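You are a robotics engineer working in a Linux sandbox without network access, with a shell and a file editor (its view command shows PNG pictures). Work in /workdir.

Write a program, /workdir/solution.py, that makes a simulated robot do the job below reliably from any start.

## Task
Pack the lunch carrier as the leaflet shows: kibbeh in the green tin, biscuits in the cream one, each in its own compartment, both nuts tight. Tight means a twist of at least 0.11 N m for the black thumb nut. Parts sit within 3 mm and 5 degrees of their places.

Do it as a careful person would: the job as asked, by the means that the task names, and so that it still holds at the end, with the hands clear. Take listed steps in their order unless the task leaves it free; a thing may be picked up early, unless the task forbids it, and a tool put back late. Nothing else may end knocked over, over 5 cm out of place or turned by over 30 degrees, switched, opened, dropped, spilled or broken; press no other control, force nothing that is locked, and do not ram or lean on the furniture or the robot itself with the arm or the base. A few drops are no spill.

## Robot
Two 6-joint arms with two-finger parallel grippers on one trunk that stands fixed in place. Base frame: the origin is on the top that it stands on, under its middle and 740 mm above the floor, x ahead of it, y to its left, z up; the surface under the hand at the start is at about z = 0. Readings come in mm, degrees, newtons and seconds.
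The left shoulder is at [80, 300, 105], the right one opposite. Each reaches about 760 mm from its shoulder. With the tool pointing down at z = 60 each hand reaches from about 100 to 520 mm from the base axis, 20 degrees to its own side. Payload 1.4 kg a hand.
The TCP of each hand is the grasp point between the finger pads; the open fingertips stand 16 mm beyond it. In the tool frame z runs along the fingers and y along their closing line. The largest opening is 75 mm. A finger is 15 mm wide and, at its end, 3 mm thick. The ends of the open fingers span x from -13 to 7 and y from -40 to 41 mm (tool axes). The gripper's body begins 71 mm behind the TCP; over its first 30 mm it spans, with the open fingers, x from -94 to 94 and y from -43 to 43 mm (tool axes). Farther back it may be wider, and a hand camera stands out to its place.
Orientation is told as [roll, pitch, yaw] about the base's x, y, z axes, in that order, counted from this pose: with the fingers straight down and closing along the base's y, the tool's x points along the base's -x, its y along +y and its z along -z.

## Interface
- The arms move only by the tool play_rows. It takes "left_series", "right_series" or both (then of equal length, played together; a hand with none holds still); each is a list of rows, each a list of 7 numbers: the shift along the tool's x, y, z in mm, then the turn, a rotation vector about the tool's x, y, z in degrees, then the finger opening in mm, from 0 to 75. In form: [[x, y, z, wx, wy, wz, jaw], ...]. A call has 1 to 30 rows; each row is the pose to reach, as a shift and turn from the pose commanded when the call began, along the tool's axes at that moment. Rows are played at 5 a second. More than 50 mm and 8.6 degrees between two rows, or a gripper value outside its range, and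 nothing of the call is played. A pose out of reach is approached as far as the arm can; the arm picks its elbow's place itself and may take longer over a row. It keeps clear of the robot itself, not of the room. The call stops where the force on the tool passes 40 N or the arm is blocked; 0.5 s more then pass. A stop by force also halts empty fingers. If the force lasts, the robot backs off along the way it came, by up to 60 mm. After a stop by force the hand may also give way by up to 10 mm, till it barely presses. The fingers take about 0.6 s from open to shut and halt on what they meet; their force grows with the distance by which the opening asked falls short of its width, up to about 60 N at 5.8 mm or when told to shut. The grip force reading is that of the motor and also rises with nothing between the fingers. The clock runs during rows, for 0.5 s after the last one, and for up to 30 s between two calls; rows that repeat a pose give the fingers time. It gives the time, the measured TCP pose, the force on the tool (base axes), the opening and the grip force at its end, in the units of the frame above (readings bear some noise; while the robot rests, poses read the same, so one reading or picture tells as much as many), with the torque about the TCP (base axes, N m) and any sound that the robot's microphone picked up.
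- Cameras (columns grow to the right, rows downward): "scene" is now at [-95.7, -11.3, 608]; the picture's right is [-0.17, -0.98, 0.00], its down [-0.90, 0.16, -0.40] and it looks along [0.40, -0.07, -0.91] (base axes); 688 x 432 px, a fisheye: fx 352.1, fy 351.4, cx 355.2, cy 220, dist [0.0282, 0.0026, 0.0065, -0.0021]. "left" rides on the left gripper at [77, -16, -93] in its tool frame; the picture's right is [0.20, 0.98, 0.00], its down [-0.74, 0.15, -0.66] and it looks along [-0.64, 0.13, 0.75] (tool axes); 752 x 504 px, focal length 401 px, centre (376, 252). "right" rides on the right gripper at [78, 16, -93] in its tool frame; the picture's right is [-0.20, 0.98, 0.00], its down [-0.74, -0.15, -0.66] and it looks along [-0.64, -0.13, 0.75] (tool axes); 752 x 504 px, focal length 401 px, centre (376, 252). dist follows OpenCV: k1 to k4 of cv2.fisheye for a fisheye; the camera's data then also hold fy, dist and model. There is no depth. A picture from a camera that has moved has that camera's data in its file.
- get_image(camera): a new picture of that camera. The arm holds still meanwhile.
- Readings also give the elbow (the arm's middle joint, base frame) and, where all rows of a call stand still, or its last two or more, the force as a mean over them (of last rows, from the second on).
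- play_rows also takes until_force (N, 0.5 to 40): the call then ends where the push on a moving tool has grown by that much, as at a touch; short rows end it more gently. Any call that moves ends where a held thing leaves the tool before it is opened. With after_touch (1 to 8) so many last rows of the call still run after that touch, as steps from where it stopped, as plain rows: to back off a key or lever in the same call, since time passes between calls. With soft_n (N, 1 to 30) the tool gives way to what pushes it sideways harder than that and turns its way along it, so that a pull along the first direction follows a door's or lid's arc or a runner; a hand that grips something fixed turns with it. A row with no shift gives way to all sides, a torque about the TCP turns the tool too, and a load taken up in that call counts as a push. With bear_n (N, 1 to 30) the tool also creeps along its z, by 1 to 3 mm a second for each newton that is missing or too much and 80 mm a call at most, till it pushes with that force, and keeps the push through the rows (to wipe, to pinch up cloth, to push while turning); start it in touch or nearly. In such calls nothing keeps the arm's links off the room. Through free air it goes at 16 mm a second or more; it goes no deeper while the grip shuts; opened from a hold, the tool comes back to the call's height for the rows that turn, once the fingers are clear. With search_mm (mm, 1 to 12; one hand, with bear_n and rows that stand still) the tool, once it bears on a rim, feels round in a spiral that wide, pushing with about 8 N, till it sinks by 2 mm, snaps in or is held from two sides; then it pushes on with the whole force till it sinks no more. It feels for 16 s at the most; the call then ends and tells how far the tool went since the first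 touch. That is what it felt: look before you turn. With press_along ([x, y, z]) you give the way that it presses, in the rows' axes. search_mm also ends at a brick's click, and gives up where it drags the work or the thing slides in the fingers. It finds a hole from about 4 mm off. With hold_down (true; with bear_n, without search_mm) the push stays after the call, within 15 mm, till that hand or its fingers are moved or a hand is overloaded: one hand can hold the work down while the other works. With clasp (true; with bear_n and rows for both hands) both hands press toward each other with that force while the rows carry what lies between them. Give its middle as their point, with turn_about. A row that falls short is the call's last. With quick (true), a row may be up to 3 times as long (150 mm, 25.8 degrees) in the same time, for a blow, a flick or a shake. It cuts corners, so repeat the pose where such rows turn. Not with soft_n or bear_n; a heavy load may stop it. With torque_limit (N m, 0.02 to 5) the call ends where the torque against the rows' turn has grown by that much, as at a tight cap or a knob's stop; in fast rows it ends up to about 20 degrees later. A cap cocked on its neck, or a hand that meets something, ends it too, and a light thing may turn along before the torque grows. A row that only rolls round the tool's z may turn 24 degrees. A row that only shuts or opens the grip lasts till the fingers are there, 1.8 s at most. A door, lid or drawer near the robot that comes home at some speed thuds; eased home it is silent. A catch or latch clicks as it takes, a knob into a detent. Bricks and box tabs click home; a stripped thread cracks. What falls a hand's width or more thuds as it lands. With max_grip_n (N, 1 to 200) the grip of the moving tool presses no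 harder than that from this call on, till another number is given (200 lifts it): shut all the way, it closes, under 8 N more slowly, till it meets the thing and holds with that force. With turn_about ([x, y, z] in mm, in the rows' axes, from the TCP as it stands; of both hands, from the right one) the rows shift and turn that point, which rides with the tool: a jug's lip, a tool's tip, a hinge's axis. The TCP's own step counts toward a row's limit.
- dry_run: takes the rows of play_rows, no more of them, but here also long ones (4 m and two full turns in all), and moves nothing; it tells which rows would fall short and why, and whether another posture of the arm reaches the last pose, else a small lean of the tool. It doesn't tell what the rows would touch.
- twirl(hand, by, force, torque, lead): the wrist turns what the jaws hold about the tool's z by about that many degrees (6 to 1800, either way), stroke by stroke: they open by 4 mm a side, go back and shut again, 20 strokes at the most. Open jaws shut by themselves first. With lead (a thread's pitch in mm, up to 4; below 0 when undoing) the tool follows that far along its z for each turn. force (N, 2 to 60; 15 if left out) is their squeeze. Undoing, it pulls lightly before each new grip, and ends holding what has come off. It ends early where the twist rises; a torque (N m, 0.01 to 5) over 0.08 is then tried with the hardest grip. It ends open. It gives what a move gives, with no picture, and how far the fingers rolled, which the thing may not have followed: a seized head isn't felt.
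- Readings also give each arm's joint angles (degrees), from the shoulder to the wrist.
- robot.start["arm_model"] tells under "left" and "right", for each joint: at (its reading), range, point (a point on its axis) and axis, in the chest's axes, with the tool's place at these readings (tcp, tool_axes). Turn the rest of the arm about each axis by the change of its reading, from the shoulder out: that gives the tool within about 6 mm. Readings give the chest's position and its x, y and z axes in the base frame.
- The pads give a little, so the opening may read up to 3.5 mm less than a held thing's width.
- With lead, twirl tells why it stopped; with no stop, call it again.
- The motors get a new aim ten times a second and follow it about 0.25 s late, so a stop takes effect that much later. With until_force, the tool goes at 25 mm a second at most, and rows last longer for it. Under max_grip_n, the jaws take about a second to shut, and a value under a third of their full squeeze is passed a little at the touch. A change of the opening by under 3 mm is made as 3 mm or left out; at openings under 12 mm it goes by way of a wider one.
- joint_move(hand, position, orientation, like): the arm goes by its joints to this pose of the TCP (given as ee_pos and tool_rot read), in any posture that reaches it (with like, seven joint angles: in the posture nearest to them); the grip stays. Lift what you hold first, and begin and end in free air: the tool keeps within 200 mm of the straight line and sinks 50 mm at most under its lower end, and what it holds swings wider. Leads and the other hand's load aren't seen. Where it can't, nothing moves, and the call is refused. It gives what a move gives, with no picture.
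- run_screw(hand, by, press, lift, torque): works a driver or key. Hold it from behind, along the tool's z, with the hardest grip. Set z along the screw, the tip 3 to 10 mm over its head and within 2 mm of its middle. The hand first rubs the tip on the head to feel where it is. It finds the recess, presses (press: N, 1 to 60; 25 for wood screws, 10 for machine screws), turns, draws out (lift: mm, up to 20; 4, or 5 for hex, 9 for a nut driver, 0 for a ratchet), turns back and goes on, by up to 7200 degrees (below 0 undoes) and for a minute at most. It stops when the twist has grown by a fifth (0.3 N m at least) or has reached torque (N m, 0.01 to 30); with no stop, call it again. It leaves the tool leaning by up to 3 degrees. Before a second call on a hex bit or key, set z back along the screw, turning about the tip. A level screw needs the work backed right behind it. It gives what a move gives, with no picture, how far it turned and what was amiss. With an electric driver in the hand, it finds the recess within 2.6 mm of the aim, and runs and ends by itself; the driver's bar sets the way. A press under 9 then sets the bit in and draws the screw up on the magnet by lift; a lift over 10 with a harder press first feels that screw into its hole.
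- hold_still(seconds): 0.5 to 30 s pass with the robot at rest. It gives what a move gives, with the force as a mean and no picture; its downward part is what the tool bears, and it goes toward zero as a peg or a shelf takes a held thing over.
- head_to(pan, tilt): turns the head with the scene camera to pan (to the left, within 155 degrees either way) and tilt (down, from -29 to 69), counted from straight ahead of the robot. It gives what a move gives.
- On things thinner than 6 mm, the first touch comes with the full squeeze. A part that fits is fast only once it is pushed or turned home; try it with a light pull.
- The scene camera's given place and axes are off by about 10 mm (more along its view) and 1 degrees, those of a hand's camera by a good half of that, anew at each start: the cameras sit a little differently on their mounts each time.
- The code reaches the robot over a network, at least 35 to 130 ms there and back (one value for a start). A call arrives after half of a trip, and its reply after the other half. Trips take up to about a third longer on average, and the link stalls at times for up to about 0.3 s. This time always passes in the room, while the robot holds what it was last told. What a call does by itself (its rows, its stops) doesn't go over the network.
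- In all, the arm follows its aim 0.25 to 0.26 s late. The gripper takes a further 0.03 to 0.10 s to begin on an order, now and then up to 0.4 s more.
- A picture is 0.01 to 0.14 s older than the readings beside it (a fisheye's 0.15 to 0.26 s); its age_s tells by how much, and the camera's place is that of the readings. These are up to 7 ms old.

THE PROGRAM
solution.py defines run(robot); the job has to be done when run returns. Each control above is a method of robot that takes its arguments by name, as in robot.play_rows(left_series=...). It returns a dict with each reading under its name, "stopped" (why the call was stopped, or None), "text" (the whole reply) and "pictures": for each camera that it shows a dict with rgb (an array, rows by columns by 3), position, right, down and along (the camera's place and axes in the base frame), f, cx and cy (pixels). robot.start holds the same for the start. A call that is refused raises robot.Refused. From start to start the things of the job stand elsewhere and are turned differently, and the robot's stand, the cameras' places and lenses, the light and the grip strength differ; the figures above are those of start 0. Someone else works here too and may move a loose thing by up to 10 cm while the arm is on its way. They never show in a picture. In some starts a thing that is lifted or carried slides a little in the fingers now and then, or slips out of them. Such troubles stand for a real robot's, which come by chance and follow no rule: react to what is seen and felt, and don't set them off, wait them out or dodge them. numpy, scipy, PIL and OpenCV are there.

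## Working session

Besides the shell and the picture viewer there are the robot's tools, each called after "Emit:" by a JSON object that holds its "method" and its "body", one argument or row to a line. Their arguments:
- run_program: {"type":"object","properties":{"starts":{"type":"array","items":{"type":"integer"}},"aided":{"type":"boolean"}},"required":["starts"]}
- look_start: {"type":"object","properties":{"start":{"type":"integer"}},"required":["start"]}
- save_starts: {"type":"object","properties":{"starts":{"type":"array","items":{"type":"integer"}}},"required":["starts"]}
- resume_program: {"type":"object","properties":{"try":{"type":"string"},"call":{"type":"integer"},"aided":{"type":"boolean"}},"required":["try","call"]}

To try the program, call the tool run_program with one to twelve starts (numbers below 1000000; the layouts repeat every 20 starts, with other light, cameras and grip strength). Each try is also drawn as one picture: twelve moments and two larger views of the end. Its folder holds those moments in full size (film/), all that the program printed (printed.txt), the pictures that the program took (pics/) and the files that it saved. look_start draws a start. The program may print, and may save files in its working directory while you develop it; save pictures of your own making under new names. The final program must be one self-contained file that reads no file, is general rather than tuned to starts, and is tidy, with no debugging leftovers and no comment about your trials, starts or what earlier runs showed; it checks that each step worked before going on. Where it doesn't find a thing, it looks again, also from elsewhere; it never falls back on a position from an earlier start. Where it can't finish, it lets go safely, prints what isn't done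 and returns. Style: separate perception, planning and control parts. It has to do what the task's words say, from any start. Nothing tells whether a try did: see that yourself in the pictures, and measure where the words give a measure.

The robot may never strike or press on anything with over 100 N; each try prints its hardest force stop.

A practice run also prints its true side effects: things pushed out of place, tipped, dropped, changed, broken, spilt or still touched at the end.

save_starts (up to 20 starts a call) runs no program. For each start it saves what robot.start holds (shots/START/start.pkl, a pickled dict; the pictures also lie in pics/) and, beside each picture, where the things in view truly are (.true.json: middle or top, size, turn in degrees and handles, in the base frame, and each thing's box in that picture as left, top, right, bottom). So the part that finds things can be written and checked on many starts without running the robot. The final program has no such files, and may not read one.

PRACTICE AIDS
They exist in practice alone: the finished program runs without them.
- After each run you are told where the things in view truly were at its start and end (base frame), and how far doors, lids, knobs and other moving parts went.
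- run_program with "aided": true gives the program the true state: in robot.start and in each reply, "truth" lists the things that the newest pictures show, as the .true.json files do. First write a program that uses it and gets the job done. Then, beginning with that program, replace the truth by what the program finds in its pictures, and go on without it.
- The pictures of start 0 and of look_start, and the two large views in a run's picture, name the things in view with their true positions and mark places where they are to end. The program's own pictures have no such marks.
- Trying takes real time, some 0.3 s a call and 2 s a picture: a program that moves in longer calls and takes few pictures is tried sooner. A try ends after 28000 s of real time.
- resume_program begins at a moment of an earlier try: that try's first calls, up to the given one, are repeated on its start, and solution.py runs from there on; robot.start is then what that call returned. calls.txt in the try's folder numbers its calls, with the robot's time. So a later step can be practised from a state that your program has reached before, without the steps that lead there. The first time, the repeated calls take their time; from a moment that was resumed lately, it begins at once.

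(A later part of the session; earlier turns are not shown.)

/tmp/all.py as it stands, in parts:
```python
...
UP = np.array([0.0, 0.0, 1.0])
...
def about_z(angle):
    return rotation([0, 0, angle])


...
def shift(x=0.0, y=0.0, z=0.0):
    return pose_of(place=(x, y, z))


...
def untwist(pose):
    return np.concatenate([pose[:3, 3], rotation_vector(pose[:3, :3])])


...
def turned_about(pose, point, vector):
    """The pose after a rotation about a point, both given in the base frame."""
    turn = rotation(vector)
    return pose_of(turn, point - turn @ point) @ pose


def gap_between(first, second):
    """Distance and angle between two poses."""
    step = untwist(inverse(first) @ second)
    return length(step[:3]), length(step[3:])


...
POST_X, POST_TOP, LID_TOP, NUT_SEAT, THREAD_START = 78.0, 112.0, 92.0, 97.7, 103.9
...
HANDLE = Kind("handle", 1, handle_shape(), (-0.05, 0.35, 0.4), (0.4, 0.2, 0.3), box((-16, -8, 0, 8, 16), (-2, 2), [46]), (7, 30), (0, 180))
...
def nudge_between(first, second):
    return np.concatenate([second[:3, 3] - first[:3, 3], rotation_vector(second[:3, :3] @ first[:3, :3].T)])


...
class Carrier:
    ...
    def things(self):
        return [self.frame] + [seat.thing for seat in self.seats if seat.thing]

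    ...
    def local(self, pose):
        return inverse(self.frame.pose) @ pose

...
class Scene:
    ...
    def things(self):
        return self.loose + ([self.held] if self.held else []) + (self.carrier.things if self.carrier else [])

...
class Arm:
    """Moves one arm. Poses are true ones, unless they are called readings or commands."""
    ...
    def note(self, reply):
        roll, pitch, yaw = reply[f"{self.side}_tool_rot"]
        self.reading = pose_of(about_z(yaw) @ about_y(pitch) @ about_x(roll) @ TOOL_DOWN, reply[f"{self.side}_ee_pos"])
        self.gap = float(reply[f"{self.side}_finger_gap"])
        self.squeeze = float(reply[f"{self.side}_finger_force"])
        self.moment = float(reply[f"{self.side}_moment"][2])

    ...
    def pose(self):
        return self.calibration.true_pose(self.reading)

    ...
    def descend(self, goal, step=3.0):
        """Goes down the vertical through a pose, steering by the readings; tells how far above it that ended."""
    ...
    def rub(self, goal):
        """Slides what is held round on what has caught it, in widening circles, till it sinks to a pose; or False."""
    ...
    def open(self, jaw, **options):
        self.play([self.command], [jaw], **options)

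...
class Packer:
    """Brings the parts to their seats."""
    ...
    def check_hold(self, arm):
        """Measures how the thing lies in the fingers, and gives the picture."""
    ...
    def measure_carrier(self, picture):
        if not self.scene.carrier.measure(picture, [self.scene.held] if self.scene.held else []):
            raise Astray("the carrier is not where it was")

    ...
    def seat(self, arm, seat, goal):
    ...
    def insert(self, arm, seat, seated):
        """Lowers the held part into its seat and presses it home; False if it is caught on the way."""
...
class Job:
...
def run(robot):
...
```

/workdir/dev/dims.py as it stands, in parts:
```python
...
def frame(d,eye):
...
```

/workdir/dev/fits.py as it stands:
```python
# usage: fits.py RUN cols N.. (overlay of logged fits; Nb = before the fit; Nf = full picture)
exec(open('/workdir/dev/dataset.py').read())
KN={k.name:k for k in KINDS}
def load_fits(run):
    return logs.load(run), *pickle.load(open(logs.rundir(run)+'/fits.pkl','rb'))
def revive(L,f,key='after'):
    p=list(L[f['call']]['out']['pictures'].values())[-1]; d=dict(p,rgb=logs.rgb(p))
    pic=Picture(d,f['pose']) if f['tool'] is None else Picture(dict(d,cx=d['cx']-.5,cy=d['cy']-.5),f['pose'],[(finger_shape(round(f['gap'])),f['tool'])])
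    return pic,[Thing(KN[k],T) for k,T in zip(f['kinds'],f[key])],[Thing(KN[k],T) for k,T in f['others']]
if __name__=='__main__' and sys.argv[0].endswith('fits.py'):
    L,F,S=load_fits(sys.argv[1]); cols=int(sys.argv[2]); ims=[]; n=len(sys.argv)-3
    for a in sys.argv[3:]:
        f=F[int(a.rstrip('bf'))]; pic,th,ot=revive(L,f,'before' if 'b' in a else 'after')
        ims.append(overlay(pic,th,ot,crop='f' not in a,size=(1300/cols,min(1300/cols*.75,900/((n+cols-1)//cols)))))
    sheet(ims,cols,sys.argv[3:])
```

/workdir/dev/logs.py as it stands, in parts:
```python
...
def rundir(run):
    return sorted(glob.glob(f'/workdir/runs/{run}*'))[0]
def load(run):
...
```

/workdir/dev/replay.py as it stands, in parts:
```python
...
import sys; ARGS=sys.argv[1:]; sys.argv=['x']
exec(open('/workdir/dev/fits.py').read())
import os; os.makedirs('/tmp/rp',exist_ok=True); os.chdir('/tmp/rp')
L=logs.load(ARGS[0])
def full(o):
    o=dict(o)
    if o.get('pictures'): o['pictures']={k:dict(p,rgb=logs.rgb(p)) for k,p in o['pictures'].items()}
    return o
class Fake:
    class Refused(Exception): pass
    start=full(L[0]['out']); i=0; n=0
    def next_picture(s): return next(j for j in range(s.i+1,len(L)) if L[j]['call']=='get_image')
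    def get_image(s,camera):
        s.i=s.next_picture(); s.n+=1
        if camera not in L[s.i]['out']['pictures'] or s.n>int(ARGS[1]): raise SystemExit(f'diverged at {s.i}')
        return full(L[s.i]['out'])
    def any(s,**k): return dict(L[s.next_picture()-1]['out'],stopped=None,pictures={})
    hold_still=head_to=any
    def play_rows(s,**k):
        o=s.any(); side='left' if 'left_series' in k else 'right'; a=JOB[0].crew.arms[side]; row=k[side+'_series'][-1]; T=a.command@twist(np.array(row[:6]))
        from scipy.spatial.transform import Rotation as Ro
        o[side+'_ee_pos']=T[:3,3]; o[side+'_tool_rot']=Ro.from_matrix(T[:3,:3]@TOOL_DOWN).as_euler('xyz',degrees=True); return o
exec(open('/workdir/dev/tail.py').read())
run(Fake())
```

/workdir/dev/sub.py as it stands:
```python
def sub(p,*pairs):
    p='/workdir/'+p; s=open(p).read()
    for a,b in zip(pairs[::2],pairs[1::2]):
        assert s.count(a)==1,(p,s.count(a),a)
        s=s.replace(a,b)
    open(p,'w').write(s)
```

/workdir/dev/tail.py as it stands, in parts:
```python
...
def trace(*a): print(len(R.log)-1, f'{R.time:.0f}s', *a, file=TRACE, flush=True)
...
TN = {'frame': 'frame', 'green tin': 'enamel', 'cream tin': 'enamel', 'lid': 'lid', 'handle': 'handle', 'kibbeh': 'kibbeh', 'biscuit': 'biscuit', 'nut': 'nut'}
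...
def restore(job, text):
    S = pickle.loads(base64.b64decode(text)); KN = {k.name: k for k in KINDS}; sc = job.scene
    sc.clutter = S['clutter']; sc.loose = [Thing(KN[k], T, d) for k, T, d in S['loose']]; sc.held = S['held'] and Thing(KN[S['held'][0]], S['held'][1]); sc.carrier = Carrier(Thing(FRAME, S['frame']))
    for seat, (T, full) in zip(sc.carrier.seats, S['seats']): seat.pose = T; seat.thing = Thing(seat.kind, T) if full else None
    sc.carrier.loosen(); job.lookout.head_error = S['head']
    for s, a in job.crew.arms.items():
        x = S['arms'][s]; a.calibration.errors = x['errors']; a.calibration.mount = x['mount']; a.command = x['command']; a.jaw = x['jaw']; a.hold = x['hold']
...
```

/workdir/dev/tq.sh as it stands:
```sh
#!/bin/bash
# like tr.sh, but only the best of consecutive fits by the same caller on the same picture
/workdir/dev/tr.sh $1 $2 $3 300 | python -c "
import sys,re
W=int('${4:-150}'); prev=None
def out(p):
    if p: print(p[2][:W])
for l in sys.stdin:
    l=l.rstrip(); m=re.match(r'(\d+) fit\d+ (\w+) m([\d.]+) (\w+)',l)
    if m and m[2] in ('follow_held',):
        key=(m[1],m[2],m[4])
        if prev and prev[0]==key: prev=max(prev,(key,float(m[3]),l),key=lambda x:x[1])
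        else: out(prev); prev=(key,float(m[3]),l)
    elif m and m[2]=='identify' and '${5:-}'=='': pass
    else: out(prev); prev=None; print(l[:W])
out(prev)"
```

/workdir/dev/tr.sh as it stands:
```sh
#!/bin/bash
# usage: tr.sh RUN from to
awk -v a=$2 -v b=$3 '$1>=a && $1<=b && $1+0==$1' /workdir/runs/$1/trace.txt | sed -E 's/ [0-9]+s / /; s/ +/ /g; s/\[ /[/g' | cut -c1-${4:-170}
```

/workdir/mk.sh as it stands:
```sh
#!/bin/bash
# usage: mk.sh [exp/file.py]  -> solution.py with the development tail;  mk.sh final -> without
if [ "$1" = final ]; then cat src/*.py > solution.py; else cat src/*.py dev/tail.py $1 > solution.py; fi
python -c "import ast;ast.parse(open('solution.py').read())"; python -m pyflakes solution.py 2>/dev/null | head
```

```bash
cd /workdir && sed -i "s/o\[side+'_ee_pos'\]=T\[:3,3\]/o[side+'_ee_pos']=T[:3,3].tolist()/; s/as_euler('xyz',degrees=True)/as_euler('xyz',degrees=True).tolist()/" dev/replay.py && timeout 560 python dev/replay.py 035_start18 80; tail -n +19 /tmp/rp/trace.txt | grep -v identify | sed -E 's/ +/ /g' | cut -c1-150 | tail -50
```

```text
97 192s descend left 0.4 err[-0. 0. 0.4 0. 0. 0. ]
99 192s fit123 follow_held m0.74 green tin err[0.6 1.5 2. ] y0.3 t0.6/0
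99 192s fit124 follow_held m0.67 green tin err[0.6 1.4 2. ] y0.2 t0.3/0
99 192s fit125 follow_held m0.62 green tin err[0.7 1.6 2.1] y0.2 t2.4/0
99 192s fit126 follow_held m0.51 green tin err[0.4 1. 1.8] y1.0 t2.3/0
99 192s fit127 follow_held m0.60 green tin err[0.8 1.6 2. ] y0.2 t3.2/0
99 192s fit128 follow_held m0.44 green tin err[0.5 1.2 1.7] y1.5 t5.8/0
99 192s fit129 follow_held m0.49 green tin err[0.9 1.8 1.9] y0.4 t5.4/0
99 192s fit130 follow_held m0.42 green tin err[0.3 3. 2.5] y0.5 t12.1/0
99 192s fit131 measure m0.64 frame err[0.6 1.9 1.8] y0.3 t0.5/0
130 221s descend left -0.3 err[ 0. -0. -0.3 0. 0. 0. ]
130 221s insert True [-0.4 0.2 74.1]
134 221s fit132 measure m0.69 frame err[0.4 1.6 1.5] y0.3 t0.3/0 green tin err[0.2 0. 1.5] y0.0 t0.5/0
134 221s accept True [-0.2 0.5 -0.1 -0. 0.1 -0.3]
135 228s advance kibbeh
135 228s choose left lean12 cost2.9 at[147.7 -32.3 17.9]
138 228s fit133 examine m0.92 kibbeh err[-0.8 -2.1 5.1] t1.1/0
138 228s choose left lean12 cost2.6 at[152.2 -35.1 18.1]
141 246s fit167 examine m0.88 kibbeh err[ 0.7 -2.7 4.8] t1.0/0
151 258s descend left -1.3 err[ 0. -0. -1.3 0. 0. 0. ]
152 258s grip jaw0 gap32.0 f3.4
155 258s fit168 follow_held m0.94 kibbeh err[ 0.4 -3.3 4. ] t0.7/0
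155 258s seat [-23. 23. 12.] heading-45
158 263s fit169 follow_held m0.92 kibbeh err[ 0.9 -0.9 0.5] t0.6/1
158 263s fit170 measure m0.68 frame err[0.5 0.4 1. ] y-0.3 t0.4/0 green tin err[ 0.3 -0.7 0.9] y-0.1 t0.6/0
161 266s descend left -0.7 err[-0. 0. -0.7 -0. 0. 0. ]
163 266s fit171 follow_held m0.93 kibbeh err[-0.2 -0.9 0.1] t0.6/1
163 266s fit172 measure m0.67 frame err[-0. 0.2 0.9] y-0.4 t0.3/0 green tin err[-0.2 -0.9 1. ] y-0.3 t0.6/0
180 284s descend left 0.3 err[-0. 0. 0.3 0. 0. 0. ]
180 284s insert True [ 0.4 -0.6 44.1]
184 284s fit173 measure m0.67 frame err[ 0.1 -0.4 1.3] y-0.2 t0.4/0 kibbeh err[-1.2 0.3 2.7] t1.4/0
184 284s accept True [ 0. 0. 1.4 1.4 0.2 -0.2]
185 290s advance kibbeh
185 290s choose left lean12 cost3.6 at[306.8 -58.4 16.6]
188 290s fit174 examine m0.96 kibbeh err[ 0.9 -1.4 3.8] t1.2/0
188 290s choose left lean12 cost3.3 at[307.9 -59.4 24.8]
191 315s fit198 examine m0.94 kibbeh err[ 1.4 -1.1 3.8] t1.4/0
200 326s descend left 0.5 err[-0. 0. 0.5 0. 0. 0. ]
201 326s grip jaw0 gap32.0 f5.1
204 326s fit199 follow_held m0.94 kibbeh err[ 3. -2.4 3.4] t0.4/0
204 326s seat [-23. -23. 12.] heading45
207 332s fit200 follow_held m0.88 kibbeh err[1.3 1.6 0.5] t0.1/1
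207 332s fit201 measure m0.72 frame err[1.2 1.4 1.4] y0.5 t0.7/0 kibbeh err[0.5 0.6 1. ] t0.7/0
210 336s descend left 0.3 err[-0.1 0. 0.3 0. -0. -1. ]
212 336s fit202 follow_held m0.89 kibbeh err[0.7 1.5 1.4] t0.5/0
212 336s fit203 measure m0.72 frame err[0.9 1.2 1.9] y0.5 t0.7/0 kibbeh err[0.1 0.2 1.3] t0.6/0
216 354s descend left 0.0 err[ 0. 0. 0. -0. -0. -0.4]
218 354s TROUBLE seat Trouble('the kibbeh has left the fingers')
218 354s recover Trouble('the kibbeh has left the fingers')
223 392s END real 121s cpu 118sdiverged at 239
```

```bash
cd /workdir && python - <<'EOF'
import sys; sys.path.insert(0,'/workdir/dev')
from sub import sub
sub('dev/replay.py',"run(Fake())\n","""fake=Fake()
if len(ARGS)>2:
    SN=pickle.load(open(logs.rundir(ARGS[0])+'/fits.pkl','rb'))[1]; at=min(k for k,v in SN.items() if v['name']==ARGS[2]); fake.i=at; fake.start=full(L[at]['out'])
    def experiment(R):
        job=Job(R); restore(job,base64.b64encode(pickle.dumps(SN[at]))); exec(ARGS[3])
run(fake)
""")
EOF
(timeout 280 python dev/replay.py 035_start18 30 fasten "job.fasten()"; grep -v identify /tmp/rp/trace.txt | grep -v " fit" | sed -E 's/ +/ /g' | cut -c1-150 | tail -42) ; timeout 250 python dev/replay.py 035_start18 12 handle "job.packer.advance(HANDLE); a=job.crew.arms['left']; a.rub(shift(z=-8)@a.pose)"; /workdir/dev/tq.sh ../../tmp/rp 0 999 | tail -30
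```

```text
0 0s approach fasten
3 1440s measure h6.20 y-0.6 z104.7 off[-1.1 -0.2 25.5] black[422.0, 105.0, 113.0]y49.0 lunch[347.0, 126.0, 56.0]y165.0
7 1446s descend left -0.3 err[ 0. -0. -0.3 0. -0. 0. ]
9 1446s measure h6.20 y-0.0 z105.4 off[0.9 0.5 5.3] black[422.0, 105.0, 113.0]y49.0 lunch[347.0, 126.0, 56.0]y165.0
10 1455s descend left 6.4 err[-0.5 -0.1 6.4 -0. 0.1 -0. ]
10 1455s TROUBLE approach Trouble('the fingers do not get round the nut')
10 1455s recover Trouble('the fingers do not get round the nut')
12 1455s END real 2s cpu 2s
         ~~~^^^^^^^^^^^^^
  File "/tmp/all.py", line 1720, in __init__
    self.note(robot.start)
    ~~~~~~~~~^^^^^^^^^^^^^
  File "/tmp/all.py", line 1727, in note
    roll, pitch, yaw = reply[f"{self.side}_tool_rot"]
                       ~~~~~^^^^^^^^^^^^^^^^^^^^^^^^^
KeyError: 'left_tool_rot'

0 Traceback (most recent call last):
0 END real 0s cpu 1sdiverged at 1188
```

```bash
cd /workdir && python - <<'EOF'
import sys; sys.path.insert(0,'/workdir/dev')
from sub import sub
sub('dev/replay.py',"    hold_still=head_to=any\n","""    head_to=any
    def hold_still(s,**k):
        o=s.any()
        for side,a in JOB[0].crew.arms.items(): a.command=rd(o,side)
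        return o
""","fake.start=full(L[at]['out'])","fake.start=full(next(L[j]['out'] for j in range(at,0,-1) if 'left_tool_rot' in L[j]['out']))",
"row=k[side+'_series'][-1];","row=k[side+'_series'][-1]; o[side+'_finger_gap']=25.0 if row[6]==0 and 'fasten' in ARGS else o[side+'_finger_gap'];")
EOF
(timeout 280 python dev/replay.py 035_start18 30 fasten "job.fasten()"; grep -v identify /tmp/rp/trace.txt | grep -v " fit" | sed -E 's/ +/ /g' | cut -c1-120 | tail -32) ; timeout 250 python dev/replay.py 035_start18 12 handle "a=job.crew.arms['left']; job.packer.fetch(HANDLE); a.rub(shift(z=-8)@a.pose); job.packer.advance(HANDLE)"; /workdir/dev/tq.sh ../../tmp/rp 0 999 | tail -30
```

```text
128 1627s measure h2.42 y0.0 z101.5 off[-1.2 0.1 -1.3] black[423.0, 105.0, 110.0]y126.0 lunch[348.0, 127.0, 56.0]y164.0
130 1639s grip jaw0 gap25.0 f0.0
131 1639s stroke False 0.07 M[-0.03, -0.02, 0.0] F[-0.9, 1.6, -1.1]
135 1639s measure h2.20 y-0.2 z101.5 off[ 1.5 1.6 -1.8] black[423.0, 105.0, 109.0]y45.0 lunch[348.0, 127.0, 56.0]y164.0
137 1649s grip jaw0 gap25.0 f0.0
138 1649s stroke False 0.07 M[-0.01, -0.02, 0.03] F[-2.4, 0.9, -1.2]
142 1649s measure h1.98 y0.4 z101.2 off[-0.4 -0.1 0.4] black[424.0, 105.0, 109.0]y-35.0 lunch[349.0, 127.0, 56.0]y164.0
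143 1660s grip jaw0 gap25.0 f0.1
144 1660s stroke False 0.07 M[-0.04, -0.01, -0.01] F[-1.9, 1.5, -1.7]
148 1660s measure h1.76 y-0.4 z100.7 off[-0.4 -0.9 -1.2] black[424.0, 105.0, 109.0]y-116.0 lunch[349.0, 127.0, 56.0]y164
150 1665s grip jaw0 gap25.0 f0.0
151 1665s stroke False 0.07 M[0.03, -0.01, 0.02] F[0.4, 0.6, 1.0]
155 1665s measure h1.53 y-0.4 z99.6 off[-156.2 -1.4 28.8] black[424.0, 105.0, 109.0]y-116.0 lunch[349.0, 127.0, 56.0]y16
157 1670s grip jaw0 gap25.0 f0.0
158 1670s stroke False 0.07 M[0.0, 0.01, -0.03] F[-1.0, 0.9, 0.5]
162 1670s measure h1.31 y-0.2 z99.3 off[-156.2 -0.1 12.9] black[424.0, 105.0, 109.0]y-116.0 lunch[349.0, 127.0, 56.0]y16
163 1682s approach fasten
166 1682s measure h6.20 y0.0 z104.8 off[ 1. 0.8 -0.8] black[274.0, 148.0, 113.0]y-77.0 lunch[349.0, 127.0, 56.0]y164.0
169 1694s descend left 0.0 err[ 0. 0. 0. -0. -0. -0.]
171 1694s measure h6.20 y-0.2 z104.5 off[ 1.4 -0.2 -0.3] black[273.0, 149.0, 113.0]y163.0 lunch[348.0, 127.0, 56.0]y164.
172 1706s descend left 0.0 err[ 0.4 -0.1 0. -0.1 0. -0. ]
176 1706s measure h6.20 y-0.1 z104.1 off[ 0.2 -0.5 -0.7] black[273.0, 148.0, 113.0]y44.0 lunch[348.0, 127.0, 56.0]y164.0
176 1706s approach left lean15 x16 lags [0. 0. 0. 0. 0. 0.] [0. 0. 0. 0. 0. 0.]
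177 1717s grip jaw0 gap25.0 f0.0
178 1717s stroke False 0.07 M[-0.01, -0.02, -0.03] F[0.6, 0.5, -0.6]
182 1717s measure h5.87 y0.0 z103.7 off[ 0.6 0.8 -1. ] black[273.0, 149.0, 112.0]y-77.0 lunch[348.0, 127.0, 56.0]y164.0
183 1730s grip jaw0 gap25.0 f0.1
184 1730s stroke False 0.07 M[-0.02, -0.03, 0.02] F[0.2, 1.3, 0.1]
188 1730s measure h5.54 y-0.3 z103.3 off[-0. -0.8 -0.6] black[273.0, 149.0, 112.0]y163.0 lunch[348.0, 127.0, 56.0]y164.0
189 1743s grip jaw0 gap25.0 f0.1
190 1743s stroke False 0.07 M[0.0, -0.03, -0.05] F[0.1, 0.8, -0.2]
193 1743s END real 14s cpu 17s
ne 54, in g
  File "/tmp/all.py", line 2155, in insert
    self.measure_carrier(self.check_hold(arm))
                         ~~~~~~~~~~~~~~~^^^^^
  File "/tmp/all.py", line 2091, in check_hold
    raise Trouble(f"the {held.kind.name} has left the fingers")
Trouble: the handle has left the fingers

0 choose left lean44 cost5.6 at[311.7 -233.6 33.2]
6 fit0 examine m0.68 handle err[2.5 0.6 7.8] y0.3 t0.8/0
6 fit1 examine m0.81 handle err[2.3 0.7 8.7] y0.1 t0.9/0
6 choose left lean44 cost5.2 at[317.3 -232.3 43.7]
9 fit7 examine m0.82 handle err[1.2 0.1 8.9] y-0.0 t0.8/0
19 descend left 0.0 err[-0. 0. 0. 0. 0. 0.]
20 grip jaw0 gap14.8 f51.5
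23 fit8 follow_held m0.73 handle err[1.3 1. 9.2] y0.2 t2.1/2
27 descend left 0.0 err[0. -0. 0. 0. 0. 0.]
27 rub True err[0. -0. 0. 0. 0. 0.]
27 advance handle
27 seat [0. 0. 92.] heading1
30 fit16 follow_held m0.70 handle err[0.3 1.9 2. ] y0.7 t0.7/0
30 fit24 measure m0.83 frame err[0.9 1. 1.1] y1.3 t0.2/0 lid err[0.6 1.5 1.1] t0.4/0
33 fit25 follow_held m0.70 handle err[-0.1 0.9 1.4] y0.4 t0.4/1
33 fit33 measure m0.85 frame err[0.6 -0.1 1. ] y1.1 t0.1/0 lid err[0.1 0.3 1. ] t0.4/0
37 descend left -0.0 err[-0. 0. -0. 0. 0. 0.]
39 fit34 follow_held m0.69 handle err[-0.4 1.5 1.2] y0.1 t0.4/1
39 fit42 measure m0.84 frame err[1.2 0.4 0.7] y1.1 t0.3/0 lid err[0.8 0.8 0.8] t0.4/0
40 descend left -0.0 err[-0.3 -0.1 -0. 0.1 0. -0. ]
42 TROUBLE insert Trouble('the handle has left the fingers')
42 File "<string>", line 101, in run
42 END real 7s cpu 8sdiverged at 1362
```

```bash
cd /workdir && cat > exp/h1.py <<'EOF'
RNG = np.random.default_rng(int(abs(time.time()*1000)) % 100000)
TRIALS = collections.Counter()
def builtin(arm, goal):
    down = (arm.command[:3, :3].T @ -UP).tolist()
    r = arm.robot.play_rows(**{f'{arm.side}_series': [[0, 0, 0, 0, 0, 0, arm.jaw]] * 3}, bear_n=8, search_mm=5, press_along=down)
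    arm.note(r); arm.command = arm.reading; trace('SEARCH', r['text'][:230].replace('\n', ' | '), nudge_between(goal, arm.pose))
    return arm.pose[2, 3] - goal[2, 3] < 2.8
_insert = Packer.insert; _rub = Arm.rub
def insert(s, arm, seat, seated):
    if seat.entry == POST_TOP and TRIALS[seat] < 2:
        TRIALS[seat] += 1; way = RNG.uniform(0, 360); off = about_z(way) @ [2.7, 0, 0]; yaw = RNG.choice([-.7, .7]) * (seat.kind is HANDLE)
        own = TRIALS[seat] == 1
        trace('TRIAL', seat.kind.name, 'rub' if own else 'builtin', off, yaw)
        Arm.rub = _rub if own else builtin
        try:
            goal = shift(*off) @ turned_about(seated, (seated @ arm.hold)[:3, 3], [0, 0, yaw]); started = shift(z=seat.entry - 8 - seat.pose[2, 3]) @ goal
            left = arm.descend(started, 2.0); ok = left > 2.8 and arm.rub(started); hold = arm.hold; before = s.scene.carrier.frame.pose
            s.measure_carrier(s.check_hold(arm))
            trace('RESULT', seat.kind.name, own, f'left{left:.1f}', ok, 'local', untwist(s.scene.carrier.local(s.scene.held.pose))[:3] - [*seat.pose[:2, 3], 0], 'swing', np.array(gap_between(hold, arm.hold)), 'frame', nudge_between(before, s.scene.carrier.frame.pose)[[0, 1, 5]],
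                  'true', [x['centre'][2] for x in R.things(TN[seat.kind.name]) if x['centre'][2] > 80])
        finally: Arm.rub = _rub
        return False
    return _insert(s, arm, seat, seated)
Packer.insert = insert
Packer.NUDGES = ((0, 0), (0, 0)) + Packer.NUDGES
_grip = Arm.grip
def grip(s, h):
    for _ in range(2 * h.brittle): _grip(s, h)
    return _grip(s, h)
Arm.grip = grip
EOF
./mk.sh exp/h1.py
```

```text
(no output)
```

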